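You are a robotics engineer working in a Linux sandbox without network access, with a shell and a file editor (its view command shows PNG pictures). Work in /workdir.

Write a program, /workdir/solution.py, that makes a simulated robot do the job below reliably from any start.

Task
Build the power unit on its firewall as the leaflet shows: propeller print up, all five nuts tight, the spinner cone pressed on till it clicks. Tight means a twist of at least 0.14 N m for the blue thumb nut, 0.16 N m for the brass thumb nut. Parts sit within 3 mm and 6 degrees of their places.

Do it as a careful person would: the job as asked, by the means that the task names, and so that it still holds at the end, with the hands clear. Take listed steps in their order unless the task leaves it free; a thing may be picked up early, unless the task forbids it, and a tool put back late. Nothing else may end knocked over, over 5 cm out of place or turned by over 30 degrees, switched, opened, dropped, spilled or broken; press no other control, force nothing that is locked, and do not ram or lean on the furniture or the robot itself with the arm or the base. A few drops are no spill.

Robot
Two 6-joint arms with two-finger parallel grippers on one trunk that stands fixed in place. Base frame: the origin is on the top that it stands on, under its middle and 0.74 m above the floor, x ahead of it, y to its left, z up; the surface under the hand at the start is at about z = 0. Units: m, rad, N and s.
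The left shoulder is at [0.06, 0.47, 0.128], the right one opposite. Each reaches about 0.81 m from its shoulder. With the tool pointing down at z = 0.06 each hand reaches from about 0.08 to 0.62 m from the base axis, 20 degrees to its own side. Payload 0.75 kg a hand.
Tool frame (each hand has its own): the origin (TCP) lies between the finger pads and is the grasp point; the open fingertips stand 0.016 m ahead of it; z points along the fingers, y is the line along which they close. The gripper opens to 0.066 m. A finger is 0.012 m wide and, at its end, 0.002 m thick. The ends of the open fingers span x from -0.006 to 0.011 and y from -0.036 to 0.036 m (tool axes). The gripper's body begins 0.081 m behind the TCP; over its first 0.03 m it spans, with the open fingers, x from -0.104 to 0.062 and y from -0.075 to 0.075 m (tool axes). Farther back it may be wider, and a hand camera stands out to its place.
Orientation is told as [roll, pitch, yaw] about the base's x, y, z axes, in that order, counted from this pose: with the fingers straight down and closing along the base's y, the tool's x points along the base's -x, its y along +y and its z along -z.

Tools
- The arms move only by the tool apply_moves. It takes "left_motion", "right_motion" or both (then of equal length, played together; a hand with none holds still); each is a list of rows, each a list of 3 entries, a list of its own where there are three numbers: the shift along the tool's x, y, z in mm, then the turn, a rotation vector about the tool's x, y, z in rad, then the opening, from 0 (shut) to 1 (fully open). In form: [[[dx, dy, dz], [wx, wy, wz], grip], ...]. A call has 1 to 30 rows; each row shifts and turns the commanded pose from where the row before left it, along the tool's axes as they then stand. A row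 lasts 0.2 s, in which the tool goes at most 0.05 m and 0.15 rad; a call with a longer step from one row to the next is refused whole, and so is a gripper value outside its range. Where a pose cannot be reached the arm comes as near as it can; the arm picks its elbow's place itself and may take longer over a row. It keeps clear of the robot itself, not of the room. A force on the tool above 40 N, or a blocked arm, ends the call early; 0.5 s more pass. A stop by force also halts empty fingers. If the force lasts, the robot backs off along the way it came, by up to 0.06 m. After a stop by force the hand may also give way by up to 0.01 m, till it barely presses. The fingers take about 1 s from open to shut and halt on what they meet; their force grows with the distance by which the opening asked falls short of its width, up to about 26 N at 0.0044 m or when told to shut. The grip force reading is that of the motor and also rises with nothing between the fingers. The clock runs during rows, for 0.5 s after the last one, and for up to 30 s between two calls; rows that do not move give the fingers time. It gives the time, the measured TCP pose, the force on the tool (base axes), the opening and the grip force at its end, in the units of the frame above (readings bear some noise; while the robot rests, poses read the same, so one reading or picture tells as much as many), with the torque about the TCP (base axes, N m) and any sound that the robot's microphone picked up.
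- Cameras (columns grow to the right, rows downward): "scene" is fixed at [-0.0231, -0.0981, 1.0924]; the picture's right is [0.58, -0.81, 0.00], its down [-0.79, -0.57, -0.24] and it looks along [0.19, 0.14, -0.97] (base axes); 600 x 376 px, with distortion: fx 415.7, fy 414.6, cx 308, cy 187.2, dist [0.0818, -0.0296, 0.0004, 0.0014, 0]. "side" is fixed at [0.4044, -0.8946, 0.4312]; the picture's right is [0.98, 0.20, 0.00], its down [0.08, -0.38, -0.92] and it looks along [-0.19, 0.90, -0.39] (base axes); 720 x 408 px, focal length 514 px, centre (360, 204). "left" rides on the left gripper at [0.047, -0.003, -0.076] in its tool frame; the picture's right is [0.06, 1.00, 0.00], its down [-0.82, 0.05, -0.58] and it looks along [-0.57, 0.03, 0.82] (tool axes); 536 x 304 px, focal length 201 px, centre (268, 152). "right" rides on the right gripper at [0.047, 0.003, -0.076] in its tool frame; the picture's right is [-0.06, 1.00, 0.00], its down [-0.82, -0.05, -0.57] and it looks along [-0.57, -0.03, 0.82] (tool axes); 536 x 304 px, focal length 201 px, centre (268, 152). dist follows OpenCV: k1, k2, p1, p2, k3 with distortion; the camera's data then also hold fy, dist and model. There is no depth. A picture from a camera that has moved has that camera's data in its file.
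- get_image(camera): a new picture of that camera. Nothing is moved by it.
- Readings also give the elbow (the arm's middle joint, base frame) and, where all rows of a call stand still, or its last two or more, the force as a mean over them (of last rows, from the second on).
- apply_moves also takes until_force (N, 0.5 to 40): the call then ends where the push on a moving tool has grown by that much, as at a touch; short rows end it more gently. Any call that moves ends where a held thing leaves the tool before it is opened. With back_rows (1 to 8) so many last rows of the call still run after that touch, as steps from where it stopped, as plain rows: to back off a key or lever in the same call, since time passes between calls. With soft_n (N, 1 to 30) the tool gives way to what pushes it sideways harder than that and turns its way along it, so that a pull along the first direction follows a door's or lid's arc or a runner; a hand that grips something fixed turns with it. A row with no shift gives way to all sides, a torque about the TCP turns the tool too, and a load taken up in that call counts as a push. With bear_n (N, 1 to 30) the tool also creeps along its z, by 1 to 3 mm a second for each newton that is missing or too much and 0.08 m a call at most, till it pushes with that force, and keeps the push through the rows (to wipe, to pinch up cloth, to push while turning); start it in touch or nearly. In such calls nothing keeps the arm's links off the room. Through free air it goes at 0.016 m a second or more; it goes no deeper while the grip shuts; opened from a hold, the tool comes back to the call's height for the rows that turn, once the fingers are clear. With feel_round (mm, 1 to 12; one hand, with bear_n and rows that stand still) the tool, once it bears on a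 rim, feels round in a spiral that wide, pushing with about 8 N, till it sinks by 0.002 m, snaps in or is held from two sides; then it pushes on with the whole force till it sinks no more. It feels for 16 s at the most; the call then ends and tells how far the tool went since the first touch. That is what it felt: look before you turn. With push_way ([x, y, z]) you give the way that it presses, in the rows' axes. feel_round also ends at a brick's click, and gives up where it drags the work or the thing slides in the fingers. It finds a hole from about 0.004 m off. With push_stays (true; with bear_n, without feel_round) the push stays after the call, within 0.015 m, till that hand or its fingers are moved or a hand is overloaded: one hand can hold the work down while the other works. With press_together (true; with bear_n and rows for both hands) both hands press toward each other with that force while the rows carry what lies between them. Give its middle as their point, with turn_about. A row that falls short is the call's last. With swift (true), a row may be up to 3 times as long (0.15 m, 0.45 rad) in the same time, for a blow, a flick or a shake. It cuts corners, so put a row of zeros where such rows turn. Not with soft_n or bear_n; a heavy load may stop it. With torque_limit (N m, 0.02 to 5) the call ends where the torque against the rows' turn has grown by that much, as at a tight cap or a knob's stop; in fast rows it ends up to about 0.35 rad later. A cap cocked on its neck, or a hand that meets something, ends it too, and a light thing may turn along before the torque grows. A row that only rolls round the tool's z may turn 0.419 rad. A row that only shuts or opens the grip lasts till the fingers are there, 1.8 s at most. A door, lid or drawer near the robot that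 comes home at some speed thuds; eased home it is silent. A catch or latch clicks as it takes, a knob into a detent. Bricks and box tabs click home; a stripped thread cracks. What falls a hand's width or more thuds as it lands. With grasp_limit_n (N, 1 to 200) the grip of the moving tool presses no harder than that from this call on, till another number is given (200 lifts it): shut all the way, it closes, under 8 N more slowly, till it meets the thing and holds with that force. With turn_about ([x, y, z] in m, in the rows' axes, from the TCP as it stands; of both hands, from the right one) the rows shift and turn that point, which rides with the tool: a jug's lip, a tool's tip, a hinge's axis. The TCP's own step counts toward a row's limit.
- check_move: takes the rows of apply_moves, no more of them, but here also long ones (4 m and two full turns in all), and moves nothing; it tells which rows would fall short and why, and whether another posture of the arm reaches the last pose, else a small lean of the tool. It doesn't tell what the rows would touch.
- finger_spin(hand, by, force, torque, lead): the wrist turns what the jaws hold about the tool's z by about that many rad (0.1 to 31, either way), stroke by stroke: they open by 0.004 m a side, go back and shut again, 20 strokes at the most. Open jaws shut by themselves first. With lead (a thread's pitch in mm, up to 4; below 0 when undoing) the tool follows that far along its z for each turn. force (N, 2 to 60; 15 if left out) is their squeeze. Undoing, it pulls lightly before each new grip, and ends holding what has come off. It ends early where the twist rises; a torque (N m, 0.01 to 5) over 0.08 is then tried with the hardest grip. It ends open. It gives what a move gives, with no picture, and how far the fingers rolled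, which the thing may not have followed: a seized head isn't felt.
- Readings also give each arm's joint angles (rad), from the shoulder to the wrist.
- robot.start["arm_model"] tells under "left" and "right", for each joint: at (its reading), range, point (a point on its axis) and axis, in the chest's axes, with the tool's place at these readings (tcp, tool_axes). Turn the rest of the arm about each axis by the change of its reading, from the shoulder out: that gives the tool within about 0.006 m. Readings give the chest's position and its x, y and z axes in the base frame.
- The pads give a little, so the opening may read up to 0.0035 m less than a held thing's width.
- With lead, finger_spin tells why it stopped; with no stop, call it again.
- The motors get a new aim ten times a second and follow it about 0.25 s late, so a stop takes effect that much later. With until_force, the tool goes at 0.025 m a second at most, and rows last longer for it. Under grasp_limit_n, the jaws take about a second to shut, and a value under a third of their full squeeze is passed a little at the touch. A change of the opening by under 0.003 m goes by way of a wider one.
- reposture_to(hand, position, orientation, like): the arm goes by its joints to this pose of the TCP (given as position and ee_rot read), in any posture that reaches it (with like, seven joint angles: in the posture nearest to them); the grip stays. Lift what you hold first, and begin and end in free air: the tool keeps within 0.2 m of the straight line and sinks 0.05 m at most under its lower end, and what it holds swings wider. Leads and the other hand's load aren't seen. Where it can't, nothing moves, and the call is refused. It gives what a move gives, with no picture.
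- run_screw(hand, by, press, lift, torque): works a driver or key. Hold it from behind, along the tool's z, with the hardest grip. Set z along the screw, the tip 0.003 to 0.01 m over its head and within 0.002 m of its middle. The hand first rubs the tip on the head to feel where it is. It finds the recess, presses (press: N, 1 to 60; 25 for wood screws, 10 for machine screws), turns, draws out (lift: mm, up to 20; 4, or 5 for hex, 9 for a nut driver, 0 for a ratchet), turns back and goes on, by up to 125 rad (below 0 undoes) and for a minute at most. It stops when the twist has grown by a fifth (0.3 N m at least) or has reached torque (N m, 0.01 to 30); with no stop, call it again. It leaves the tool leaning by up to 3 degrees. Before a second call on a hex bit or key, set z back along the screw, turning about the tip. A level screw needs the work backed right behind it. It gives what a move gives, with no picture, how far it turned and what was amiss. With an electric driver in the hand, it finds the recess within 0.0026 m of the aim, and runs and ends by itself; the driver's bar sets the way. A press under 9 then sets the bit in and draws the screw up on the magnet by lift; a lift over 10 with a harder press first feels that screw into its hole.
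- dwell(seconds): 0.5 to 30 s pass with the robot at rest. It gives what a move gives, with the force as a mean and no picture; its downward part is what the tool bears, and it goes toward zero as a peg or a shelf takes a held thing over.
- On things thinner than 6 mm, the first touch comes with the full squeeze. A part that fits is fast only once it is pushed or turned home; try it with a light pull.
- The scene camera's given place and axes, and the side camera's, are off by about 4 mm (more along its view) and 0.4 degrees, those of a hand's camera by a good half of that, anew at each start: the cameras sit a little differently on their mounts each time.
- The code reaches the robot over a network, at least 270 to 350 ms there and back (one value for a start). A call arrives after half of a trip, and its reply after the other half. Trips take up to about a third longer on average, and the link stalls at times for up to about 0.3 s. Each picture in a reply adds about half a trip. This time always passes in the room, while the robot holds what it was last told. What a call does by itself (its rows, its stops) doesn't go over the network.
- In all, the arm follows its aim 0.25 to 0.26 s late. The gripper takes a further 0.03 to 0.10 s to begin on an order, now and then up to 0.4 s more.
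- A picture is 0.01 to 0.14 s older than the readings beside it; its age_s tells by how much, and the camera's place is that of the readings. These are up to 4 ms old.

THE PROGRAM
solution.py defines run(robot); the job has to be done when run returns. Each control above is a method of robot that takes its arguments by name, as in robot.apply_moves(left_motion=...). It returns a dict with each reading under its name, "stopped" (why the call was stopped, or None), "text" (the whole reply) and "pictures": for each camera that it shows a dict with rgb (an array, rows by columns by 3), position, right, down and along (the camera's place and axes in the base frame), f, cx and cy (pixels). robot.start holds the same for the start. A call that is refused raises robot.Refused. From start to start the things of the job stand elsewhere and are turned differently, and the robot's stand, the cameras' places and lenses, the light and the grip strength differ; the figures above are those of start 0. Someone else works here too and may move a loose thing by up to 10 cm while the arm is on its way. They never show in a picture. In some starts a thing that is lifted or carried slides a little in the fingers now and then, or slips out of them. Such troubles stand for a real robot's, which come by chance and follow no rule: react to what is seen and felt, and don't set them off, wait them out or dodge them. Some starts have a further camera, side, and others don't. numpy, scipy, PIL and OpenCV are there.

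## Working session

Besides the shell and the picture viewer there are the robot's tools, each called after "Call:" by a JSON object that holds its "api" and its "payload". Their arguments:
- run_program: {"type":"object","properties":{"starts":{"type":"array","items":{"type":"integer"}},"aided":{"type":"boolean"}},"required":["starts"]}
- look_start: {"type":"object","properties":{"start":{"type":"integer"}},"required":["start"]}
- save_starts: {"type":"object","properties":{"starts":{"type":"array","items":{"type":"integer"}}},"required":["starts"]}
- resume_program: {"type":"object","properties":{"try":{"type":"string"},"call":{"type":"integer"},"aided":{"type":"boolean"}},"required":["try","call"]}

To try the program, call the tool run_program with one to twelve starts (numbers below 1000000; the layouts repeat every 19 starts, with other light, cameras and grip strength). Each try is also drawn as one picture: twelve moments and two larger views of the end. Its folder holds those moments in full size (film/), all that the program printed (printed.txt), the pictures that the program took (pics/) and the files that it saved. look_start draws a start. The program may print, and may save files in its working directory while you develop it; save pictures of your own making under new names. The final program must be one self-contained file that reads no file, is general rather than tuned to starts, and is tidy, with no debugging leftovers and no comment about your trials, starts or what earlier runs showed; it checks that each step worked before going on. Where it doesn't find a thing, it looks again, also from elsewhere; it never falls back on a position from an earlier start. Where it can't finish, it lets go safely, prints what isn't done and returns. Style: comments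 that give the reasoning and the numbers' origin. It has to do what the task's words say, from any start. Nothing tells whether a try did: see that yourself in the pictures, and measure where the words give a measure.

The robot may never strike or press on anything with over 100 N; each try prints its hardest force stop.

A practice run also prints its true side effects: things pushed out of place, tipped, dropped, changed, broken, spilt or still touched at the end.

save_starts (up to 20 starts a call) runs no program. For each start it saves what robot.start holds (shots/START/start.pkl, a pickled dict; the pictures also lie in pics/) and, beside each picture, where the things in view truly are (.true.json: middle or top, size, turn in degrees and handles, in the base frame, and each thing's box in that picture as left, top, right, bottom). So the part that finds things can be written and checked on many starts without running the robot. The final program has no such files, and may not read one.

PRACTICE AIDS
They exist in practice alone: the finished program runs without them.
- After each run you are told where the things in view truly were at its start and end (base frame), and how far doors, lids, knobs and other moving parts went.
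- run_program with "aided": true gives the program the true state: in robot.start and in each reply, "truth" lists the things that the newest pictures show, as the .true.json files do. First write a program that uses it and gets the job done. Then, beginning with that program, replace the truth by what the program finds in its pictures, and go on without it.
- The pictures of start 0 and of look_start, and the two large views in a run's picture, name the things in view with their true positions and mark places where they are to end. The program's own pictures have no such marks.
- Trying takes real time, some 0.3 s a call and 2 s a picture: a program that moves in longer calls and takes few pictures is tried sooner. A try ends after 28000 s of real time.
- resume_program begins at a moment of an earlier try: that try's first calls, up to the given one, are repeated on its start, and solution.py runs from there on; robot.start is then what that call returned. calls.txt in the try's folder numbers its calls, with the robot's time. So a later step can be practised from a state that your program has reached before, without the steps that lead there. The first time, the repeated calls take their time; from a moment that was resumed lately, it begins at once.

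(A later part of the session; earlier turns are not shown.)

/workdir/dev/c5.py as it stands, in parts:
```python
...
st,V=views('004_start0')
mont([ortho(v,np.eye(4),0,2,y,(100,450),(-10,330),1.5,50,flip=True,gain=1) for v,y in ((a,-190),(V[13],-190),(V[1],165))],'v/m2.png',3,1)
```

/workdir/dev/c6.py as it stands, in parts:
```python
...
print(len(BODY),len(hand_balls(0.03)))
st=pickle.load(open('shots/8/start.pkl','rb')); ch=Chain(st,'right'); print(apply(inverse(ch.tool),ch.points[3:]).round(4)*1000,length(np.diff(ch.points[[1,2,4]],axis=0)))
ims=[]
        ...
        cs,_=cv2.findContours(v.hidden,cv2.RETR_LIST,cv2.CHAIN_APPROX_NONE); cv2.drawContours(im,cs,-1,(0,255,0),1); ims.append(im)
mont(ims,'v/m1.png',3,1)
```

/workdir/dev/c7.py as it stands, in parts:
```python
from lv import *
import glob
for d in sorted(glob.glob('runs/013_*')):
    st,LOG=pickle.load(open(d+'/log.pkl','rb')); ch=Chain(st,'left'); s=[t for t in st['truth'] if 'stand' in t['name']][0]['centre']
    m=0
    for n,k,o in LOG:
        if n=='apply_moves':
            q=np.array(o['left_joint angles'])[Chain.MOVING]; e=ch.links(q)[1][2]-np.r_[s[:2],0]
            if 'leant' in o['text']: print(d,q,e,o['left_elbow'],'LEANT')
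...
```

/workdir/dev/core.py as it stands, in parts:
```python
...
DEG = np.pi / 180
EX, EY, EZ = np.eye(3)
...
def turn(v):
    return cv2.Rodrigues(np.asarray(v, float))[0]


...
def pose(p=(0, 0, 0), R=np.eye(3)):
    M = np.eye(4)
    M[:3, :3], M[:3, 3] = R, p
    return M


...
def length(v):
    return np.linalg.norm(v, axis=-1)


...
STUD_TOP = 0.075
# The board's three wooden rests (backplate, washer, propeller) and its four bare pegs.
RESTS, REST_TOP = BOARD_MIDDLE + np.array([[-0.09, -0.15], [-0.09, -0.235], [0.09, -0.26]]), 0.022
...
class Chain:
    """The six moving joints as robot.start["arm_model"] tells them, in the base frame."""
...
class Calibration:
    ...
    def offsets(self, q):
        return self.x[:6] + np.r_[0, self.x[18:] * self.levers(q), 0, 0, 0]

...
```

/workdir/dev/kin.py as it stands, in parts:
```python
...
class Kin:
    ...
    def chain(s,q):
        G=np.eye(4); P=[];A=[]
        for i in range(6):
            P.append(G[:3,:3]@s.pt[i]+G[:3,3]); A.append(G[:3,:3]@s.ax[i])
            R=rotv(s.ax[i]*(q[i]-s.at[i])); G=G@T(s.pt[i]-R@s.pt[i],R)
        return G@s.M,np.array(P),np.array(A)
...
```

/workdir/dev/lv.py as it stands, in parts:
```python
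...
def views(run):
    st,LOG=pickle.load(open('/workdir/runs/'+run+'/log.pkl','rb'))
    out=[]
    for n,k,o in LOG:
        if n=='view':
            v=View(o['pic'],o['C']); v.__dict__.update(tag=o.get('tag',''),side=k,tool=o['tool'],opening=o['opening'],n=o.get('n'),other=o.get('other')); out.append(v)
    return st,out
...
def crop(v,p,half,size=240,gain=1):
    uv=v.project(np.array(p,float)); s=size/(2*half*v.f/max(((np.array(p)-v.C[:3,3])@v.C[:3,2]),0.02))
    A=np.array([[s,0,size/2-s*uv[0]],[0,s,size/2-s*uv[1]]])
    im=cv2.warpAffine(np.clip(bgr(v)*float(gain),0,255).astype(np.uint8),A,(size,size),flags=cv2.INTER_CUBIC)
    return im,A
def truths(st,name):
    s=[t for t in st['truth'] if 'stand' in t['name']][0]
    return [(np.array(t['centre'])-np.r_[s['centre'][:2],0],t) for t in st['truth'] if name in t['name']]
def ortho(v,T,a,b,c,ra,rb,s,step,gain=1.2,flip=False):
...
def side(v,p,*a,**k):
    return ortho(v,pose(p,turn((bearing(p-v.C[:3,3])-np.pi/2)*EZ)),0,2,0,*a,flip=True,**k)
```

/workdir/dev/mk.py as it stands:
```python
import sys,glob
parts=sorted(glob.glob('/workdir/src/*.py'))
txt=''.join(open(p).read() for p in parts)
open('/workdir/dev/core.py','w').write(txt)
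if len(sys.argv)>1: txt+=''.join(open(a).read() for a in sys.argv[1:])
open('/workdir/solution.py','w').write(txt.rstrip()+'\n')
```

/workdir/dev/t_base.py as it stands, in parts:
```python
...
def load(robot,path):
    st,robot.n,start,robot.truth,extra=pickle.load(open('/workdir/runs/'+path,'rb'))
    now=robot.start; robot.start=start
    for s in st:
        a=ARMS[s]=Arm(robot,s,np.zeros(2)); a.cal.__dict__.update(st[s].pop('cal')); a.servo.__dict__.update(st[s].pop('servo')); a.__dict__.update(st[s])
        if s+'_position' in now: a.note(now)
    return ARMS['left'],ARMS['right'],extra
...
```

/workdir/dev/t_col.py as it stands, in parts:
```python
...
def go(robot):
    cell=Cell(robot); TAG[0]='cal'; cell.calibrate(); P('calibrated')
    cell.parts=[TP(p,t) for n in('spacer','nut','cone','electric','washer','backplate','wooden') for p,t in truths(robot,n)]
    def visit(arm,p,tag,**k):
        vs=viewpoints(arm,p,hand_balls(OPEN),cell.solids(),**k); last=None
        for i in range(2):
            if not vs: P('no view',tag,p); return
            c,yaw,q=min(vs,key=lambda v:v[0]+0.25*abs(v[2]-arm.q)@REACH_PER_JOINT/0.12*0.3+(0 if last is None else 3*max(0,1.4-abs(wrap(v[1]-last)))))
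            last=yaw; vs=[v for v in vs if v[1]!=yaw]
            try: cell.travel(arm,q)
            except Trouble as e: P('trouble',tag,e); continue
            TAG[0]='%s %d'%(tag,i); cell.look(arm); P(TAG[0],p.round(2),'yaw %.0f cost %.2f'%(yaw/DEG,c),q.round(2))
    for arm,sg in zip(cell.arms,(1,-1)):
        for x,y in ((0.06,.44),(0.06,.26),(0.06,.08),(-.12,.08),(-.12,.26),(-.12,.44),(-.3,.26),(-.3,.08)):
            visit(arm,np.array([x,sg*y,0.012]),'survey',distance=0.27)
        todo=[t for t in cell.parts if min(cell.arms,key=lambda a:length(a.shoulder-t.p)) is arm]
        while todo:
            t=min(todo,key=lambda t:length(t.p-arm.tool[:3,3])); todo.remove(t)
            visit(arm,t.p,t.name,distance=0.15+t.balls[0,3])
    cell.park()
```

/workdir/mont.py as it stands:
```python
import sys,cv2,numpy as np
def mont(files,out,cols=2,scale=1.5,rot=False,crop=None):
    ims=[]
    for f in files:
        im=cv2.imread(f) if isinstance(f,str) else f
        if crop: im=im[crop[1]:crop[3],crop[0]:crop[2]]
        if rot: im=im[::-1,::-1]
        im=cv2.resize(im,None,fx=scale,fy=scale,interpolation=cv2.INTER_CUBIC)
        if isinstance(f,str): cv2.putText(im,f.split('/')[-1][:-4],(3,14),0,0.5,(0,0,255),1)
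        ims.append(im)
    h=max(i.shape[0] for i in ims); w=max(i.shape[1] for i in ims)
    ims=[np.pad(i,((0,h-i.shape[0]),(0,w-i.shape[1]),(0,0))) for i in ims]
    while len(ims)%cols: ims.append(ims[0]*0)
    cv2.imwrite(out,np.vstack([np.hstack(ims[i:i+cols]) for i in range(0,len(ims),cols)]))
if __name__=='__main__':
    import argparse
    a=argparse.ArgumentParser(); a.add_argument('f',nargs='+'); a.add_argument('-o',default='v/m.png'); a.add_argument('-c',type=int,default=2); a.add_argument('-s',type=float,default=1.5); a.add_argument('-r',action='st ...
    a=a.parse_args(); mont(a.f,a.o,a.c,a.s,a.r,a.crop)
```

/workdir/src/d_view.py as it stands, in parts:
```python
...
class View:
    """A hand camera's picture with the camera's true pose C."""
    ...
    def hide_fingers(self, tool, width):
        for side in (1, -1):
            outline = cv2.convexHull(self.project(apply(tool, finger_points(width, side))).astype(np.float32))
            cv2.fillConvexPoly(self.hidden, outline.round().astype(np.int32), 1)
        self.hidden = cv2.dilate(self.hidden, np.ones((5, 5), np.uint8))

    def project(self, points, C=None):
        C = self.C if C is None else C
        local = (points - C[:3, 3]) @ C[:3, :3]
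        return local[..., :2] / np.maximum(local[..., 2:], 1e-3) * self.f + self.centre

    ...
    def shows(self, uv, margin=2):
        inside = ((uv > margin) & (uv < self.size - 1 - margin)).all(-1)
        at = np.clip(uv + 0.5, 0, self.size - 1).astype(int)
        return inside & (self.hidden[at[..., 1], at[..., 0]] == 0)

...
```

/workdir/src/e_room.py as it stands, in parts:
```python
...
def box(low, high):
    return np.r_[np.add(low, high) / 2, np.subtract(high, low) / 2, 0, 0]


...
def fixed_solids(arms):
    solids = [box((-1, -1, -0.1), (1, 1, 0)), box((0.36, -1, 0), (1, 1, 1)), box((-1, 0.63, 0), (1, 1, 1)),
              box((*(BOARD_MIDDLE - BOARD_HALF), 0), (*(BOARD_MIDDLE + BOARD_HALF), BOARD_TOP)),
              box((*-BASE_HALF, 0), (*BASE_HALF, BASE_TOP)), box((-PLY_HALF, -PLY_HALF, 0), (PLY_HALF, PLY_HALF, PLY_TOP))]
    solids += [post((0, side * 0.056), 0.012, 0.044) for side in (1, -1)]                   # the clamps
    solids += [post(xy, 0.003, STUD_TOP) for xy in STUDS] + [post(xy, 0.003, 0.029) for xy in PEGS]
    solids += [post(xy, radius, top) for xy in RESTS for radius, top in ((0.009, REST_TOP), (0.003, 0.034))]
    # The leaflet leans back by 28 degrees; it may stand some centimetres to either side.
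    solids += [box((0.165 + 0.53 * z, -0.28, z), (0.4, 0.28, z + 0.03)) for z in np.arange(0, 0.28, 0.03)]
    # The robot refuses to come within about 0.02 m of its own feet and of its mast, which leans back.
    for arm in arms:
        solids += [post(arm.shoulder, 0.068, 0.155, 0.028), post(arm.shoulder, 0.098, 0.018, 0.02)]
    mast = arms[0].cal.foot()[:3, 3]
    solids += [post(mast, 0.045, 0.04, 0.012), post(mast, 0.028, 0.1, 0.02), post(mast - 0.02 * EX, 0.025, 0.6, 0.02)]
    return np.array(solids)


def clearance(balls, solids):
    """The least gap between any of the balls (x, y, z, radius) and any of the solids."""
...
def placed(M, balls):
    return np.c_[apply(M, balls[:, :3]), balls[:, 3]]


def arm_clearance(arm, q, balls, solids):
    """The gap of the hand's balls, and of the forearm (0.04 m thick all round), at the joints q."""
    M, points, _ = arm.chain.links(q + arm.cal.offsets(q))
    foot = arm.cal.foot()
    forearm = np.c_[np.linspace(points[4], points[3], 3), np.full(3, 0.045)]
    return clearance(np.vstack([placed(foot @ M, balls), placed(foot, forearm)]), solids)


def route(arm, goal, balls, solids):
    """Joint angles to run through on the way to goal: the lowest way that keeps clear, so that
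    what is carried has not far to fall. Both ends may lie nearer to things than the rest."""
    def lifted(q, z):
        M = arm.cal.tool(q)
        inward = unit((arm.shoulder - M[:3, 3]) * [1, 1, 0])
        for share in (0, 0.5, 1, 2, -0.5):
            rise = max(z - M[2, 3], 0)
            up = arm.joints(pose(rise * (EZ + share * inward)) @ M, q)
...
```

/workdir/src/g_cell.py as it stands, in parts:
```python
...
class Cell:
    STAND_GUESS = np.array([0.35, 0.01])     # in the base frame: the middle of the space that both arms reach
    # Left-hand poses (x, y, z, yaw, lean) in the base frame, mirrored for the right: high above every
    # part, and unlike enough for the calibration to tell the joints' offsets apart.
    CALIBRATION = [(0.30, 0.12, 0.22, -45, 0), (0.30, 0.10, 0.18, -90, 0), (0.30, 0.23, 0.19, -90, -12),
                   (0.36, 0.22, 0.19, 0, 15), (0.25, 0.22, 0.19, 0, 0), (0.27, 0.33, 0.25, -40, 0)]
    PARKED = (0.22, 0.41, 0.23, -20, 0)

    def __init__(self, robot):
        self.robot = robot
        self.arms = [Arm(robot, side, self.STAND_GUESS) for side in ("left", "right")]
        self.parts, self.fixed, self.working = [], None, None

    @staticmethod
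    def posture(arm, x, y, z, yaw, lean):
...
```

```bash
cd /workdir; python3 - <<'E'
s=open('src/e_room.py').read()
old=s[s.index('def arm_clearance'):s.index('def route(')]
new='''def arm_clearance(arm, q, balls, solids):
    """The gap of the hand's balls and of the arm at the joints q. The upper arm ends in a corner
    0.06 m behind the elbow, which is what comes nearest to a wall."""
    M, points, axes = arm.chain.links(q + arm.cal.offsets(q))
    corner = points[1] + turn(-0.2 * axes[1]) @ (points[2] - points[1])
    links = np.c_[[corner, points[2], points[3], (points[3] + points[4]) / 2, points[4]], np.full(5, 0.04)]
    foot = arm.cal.foot()
    return min(clearance(placed(foot @ M, balls), solids), clearance(placed(foot, links), solids))


'''
s=s.replace(old,new).replace("box((-1, 0.63, 0)","box((-1, 0.635, 0)")
open('src/e_room.py','w').write(s)
s=open('src/g_cell.py').read()
s=s.replace("PARKED = (0.22, 0.41, 0.23, -20, 0)","PARKED = (0.26, 0.43, 0.22, -10, 0)")
open('src/g_cell.py','w').write(s)
s=open('dev/lv.py').read()
s=s.replace("""            v=View(o['pic'],o['C']);""","""            if 'png' in o['pic']: o['pic']['rgb']=cv2.imdecode(o['pic']['png'],1)
            v=View(o['pic'],o['C']); v.hide_fingers(o['tool'],o['opening']); v.truth=o.get('truth'); v.ok=o.get('ok');""")
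s+='''
import glob
def runs(p): return sorted(r.split('/')[-1] for r in glob.glob('/workdir/runs/'+p+'*'))
def seen(st,v,name):
    s=[t for t in st['truth'] if 'stand' in t['name']][0]
    return [(np.array(t['centre'])-np.r_[s['centre'][:2],0],t) for t in v.truth if name in t['name']]
'''
open('dev/lv.py','w').write(s)
E
python3 dev/mk.py; cat > dev/c8.py <<'E'
from lv import *
st=pickle.load(open('shots/8/start.pkl','rb')); ch=Chain(st,'left'); M,p,a=ch.links(np.array([0,0,1.57,0,1.57,0])); print(p[1],p[2],p[1]+turn(-0.2*a[1])@(p[2]-p[1]))
name=sys.argv[1]; half=float(sys.argv[2]); ims=[]
for run in runs('013'):
    st,V=views(run); k=0
    for v in V:
        if name in v.tag and v.tag[-1] in sys.argv[3]:
            ax=v.C[:3,3]; c=[c for c in seen(st,v,name)]
            if not c: continue
            p,t=min(c,key=lambda c:length(v.project(c[0])-[268,140]))
            im,A=crop(v,p,half,140); cv2.putText(im,run[-2:],(3,12),0,0.4,(0,0,255)); ims.append(im)
mont(ims,'v/m.png',12,1)
E
timeout 250 python3 dev/c8.py spacer 0.022 01
```

```text
[0.06 0.47 0.13] [0.12 0.47 0.43] [0.06 0.47 0.43]
```

View /workdir/v/m.png

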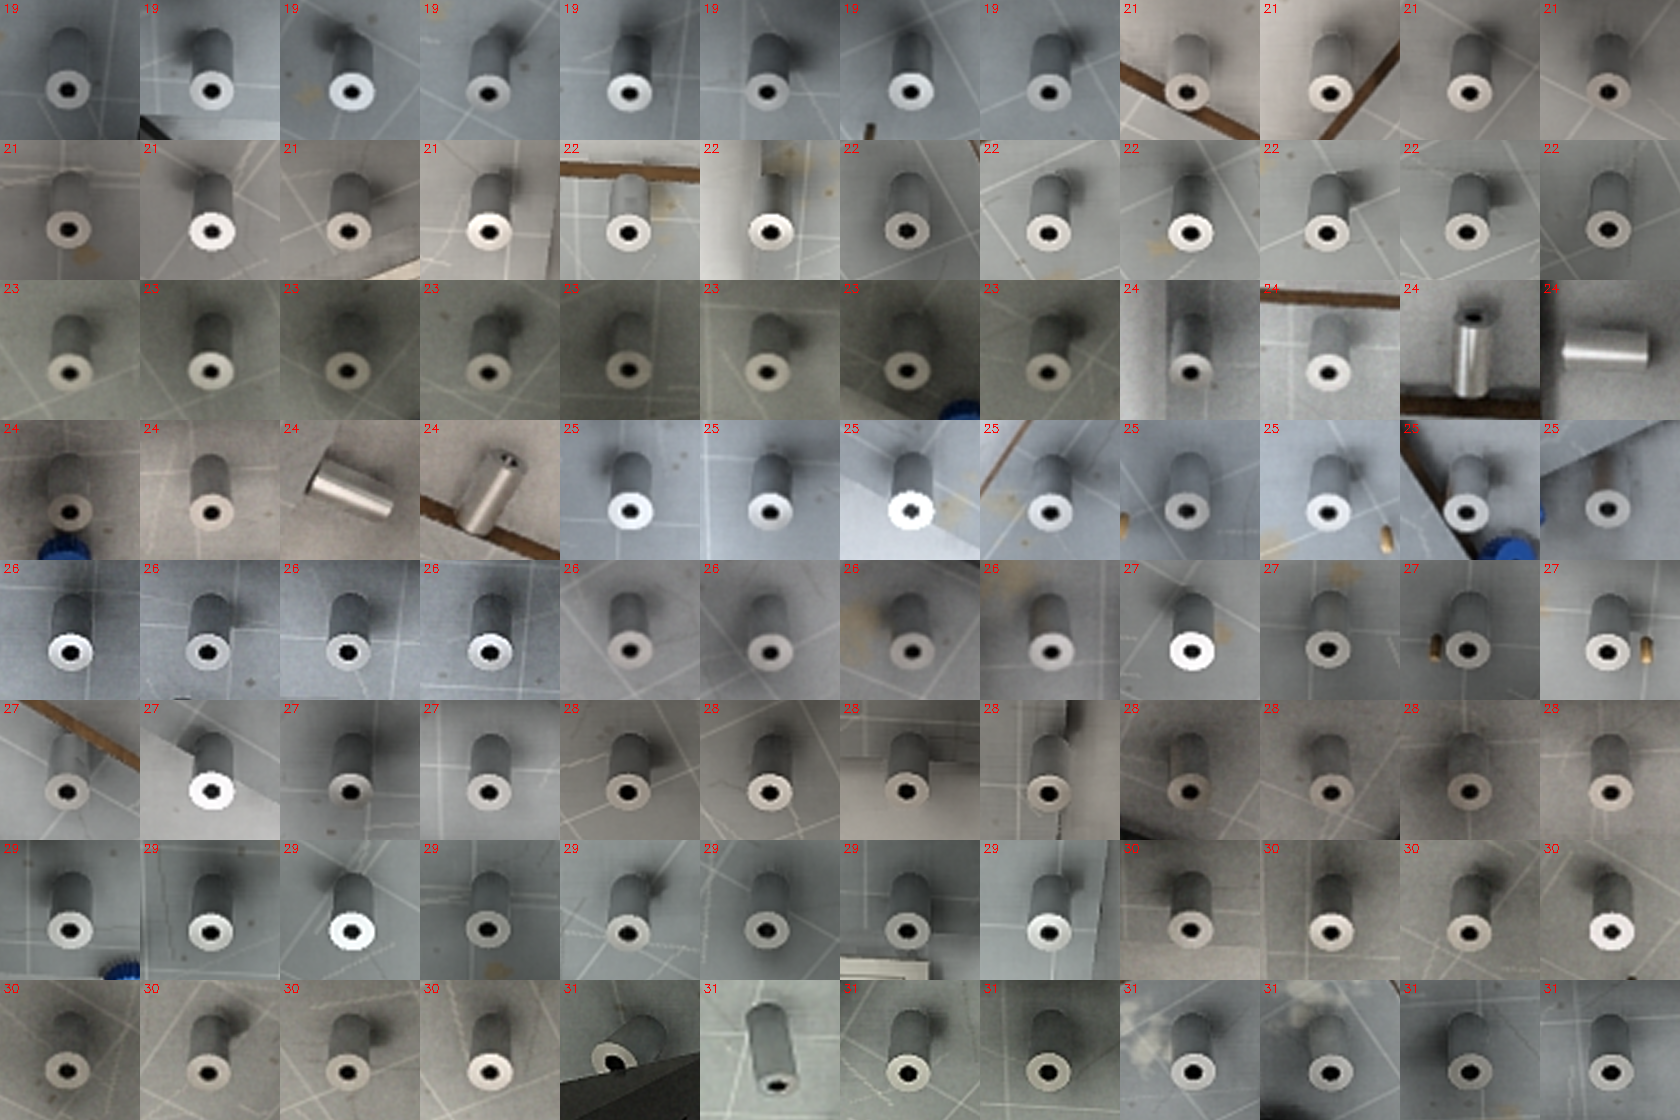

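```bash
cd /workdir; cat > dev/c9.py <<'E'
from lv import *
A={k:[] for k in('blue','brass','cone','electric','washer','backplate','far')}
for run in runs('013'):
    st,V=views(run); k=0
    for v in V:
        for name,half in (('blue',.022),('brass',.024),('cone',.05),('electric',.075),('washer',.022),('backplate',.04)):
            if name in v.tag:
                c=seen(st,v,name)
                if not c: continue
                p,t=min(c,key=lambda c:length(v.project(c[0])-[268,140]))
                if name=='blue' and t['tilt']<5 and (k:=k+1)>1: continue
                im,_=crop(v,p,half,140); cv2.putText(im,run[-2:],(3,12),0,0.4,(0,0,255)); A[name].append(im)
        if 'survey' in v.tag or 'cal' in v.tag:
            for p,t in seen(st,v,'spacer'):
                d=length(p-v.C[:3,3])
                if v.shows(v.project(p),8) and d<0.4 and (t['tilt']>5 or np.random.rand()<0.15):
                    im,_=crop(v,p,.035,140); cv2.putText(im,run[-2:]+' %.2f'%d,(3,12),0,0.4,(0,0,255)); A['far'].append(im)
mont(A['blue']+A['brass']+A['cone']+A['washer'],'v/m1.png',12,1)
mont(A['electric']+A['backplate']+A['far'][:48],'v/m2.png',12,1)
E
timeout 250 python3 dev/c9.py
```

```text
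(no output)
```

View /workdir/v/m1.png

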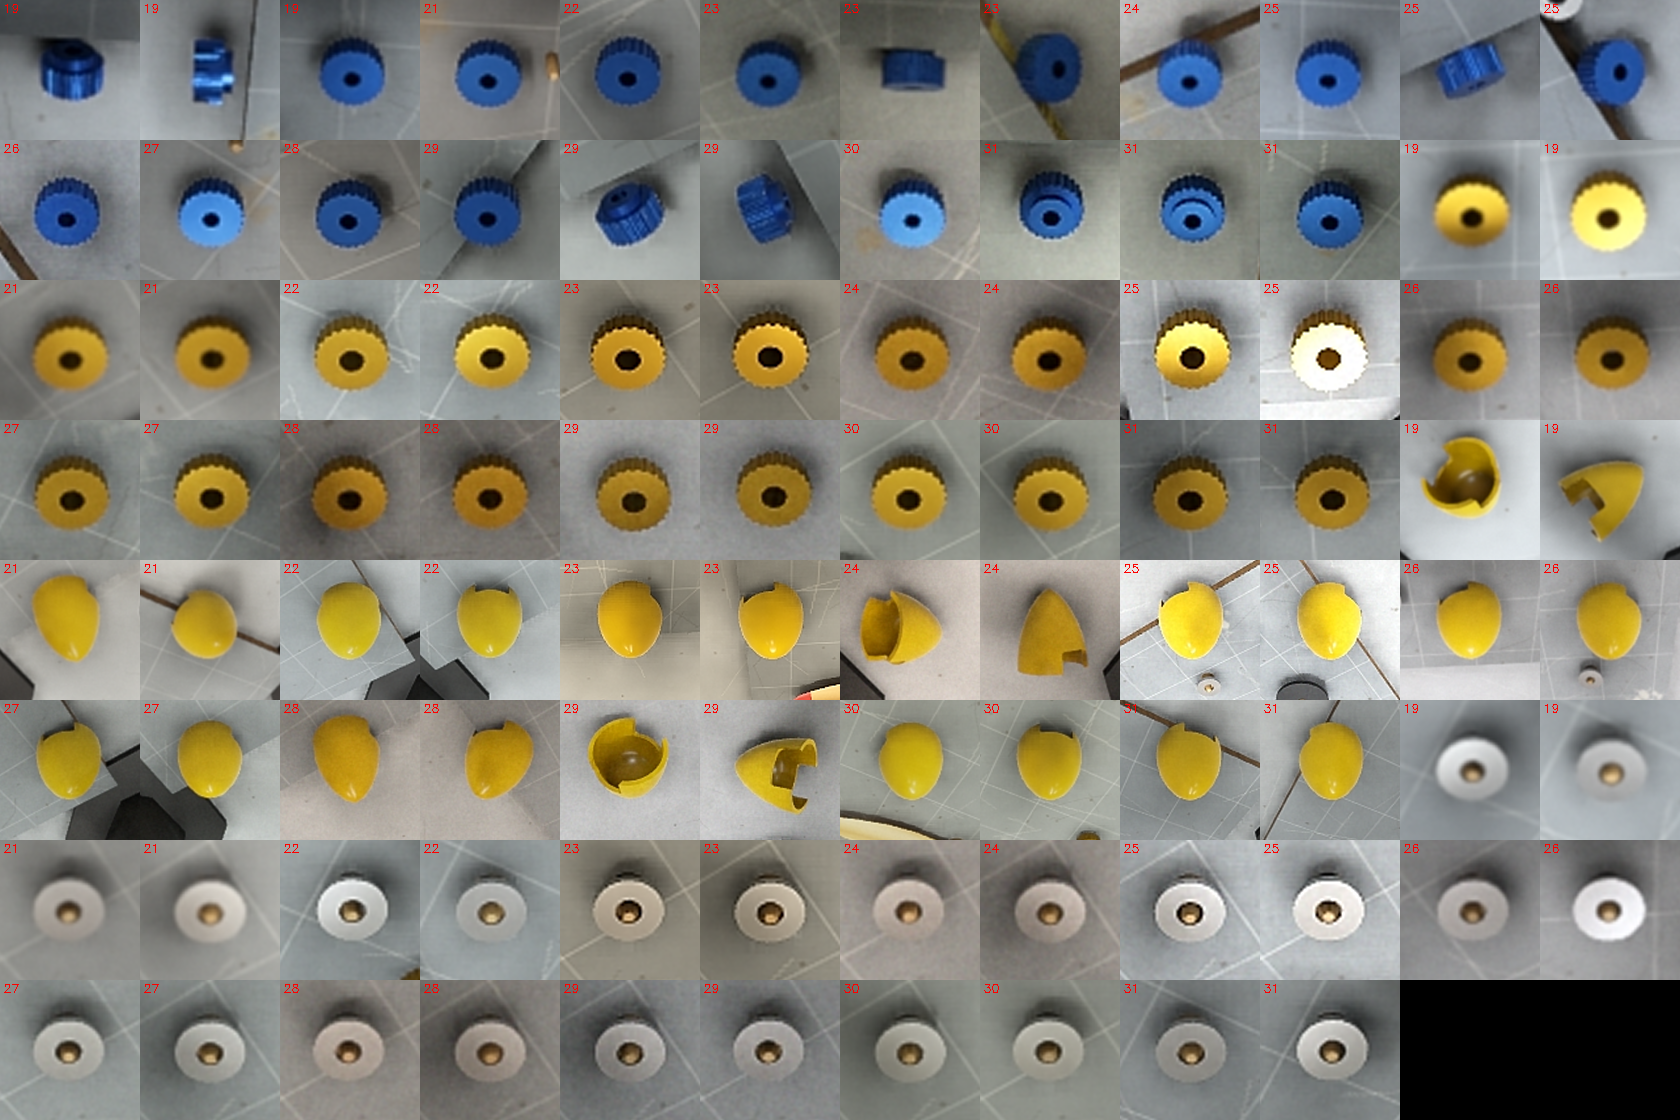

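View /workdir/v/m2.png

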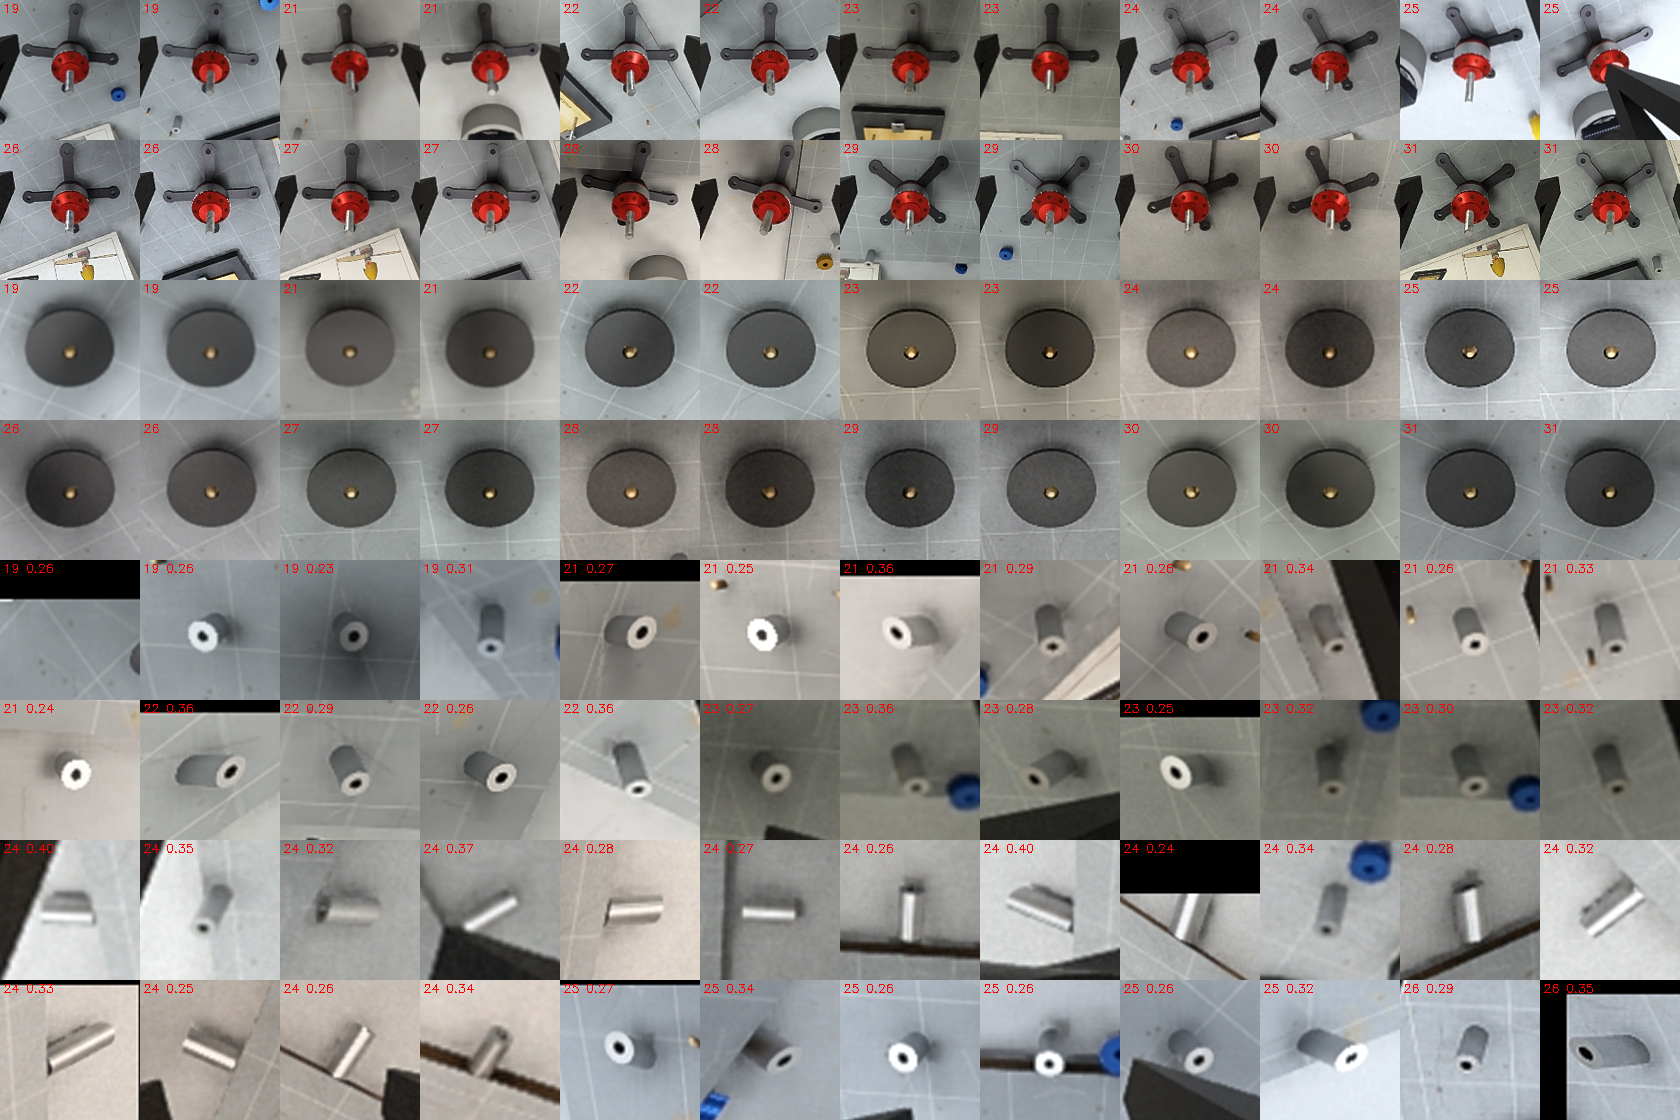

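```bash
cd /workdir; cat > dev/c9.py <<'E'
from lv import *
ims=[];ims2=[]
st,V=views('013_start22')
p,t=truths(st,'wooden')[0]; T=pose([*p[:2],0],turn(t['yaw']*DEG*EZ))
for v in V:
    if 'wooden' in v.tag: ims.append(ortho(v,T,0,1,28,(-150,150),(-25,25),5,10,gain=1))
st2,V2=views('005_start20'); p2,t=truths(st2,'wooden')[0]; T=pose([*p2[:2],0],turn(t['yaw']*DEG*EZ))
for v in V2:
    if 'wooden' in v.tag: ims.append(ortho(v,T,0,1,28,(-150,150),(-25,25),5,10,gain=1))
mont(ims,'v/m1.png',1,1)
p,t=truths(st,'electric')[0]; T=pose([*p[:2],0],turn((t['yaw']+45)*DEG*EZ))
for v in V:
    if 'electric' in v.tag: ims2.append(ortho(v,T,0,1,16,(-65,65),(-65,65),4,10,gain=1.3)); ims2.append(side(v,np.r_[p[:2],0.012],(-65,65),(-35,95),4,10,gain=1.3))
st,V=views('013_start19'); p,t=[c for c in truths(st,'blue') if c[1]['tilt']>5][0]
for v in V:
    if 'blue' in v.tag and length(v.project(p)-[268,140])<30: ims2.append(ortho(v,pose(p),0,1,0,(-16,16),(-16,16),16,2,gain=1.3))
mont(ims2,'v/m2.png',3,1)
E
timeout 250 python3 dev/c9.py
```

```text
(no output)
```

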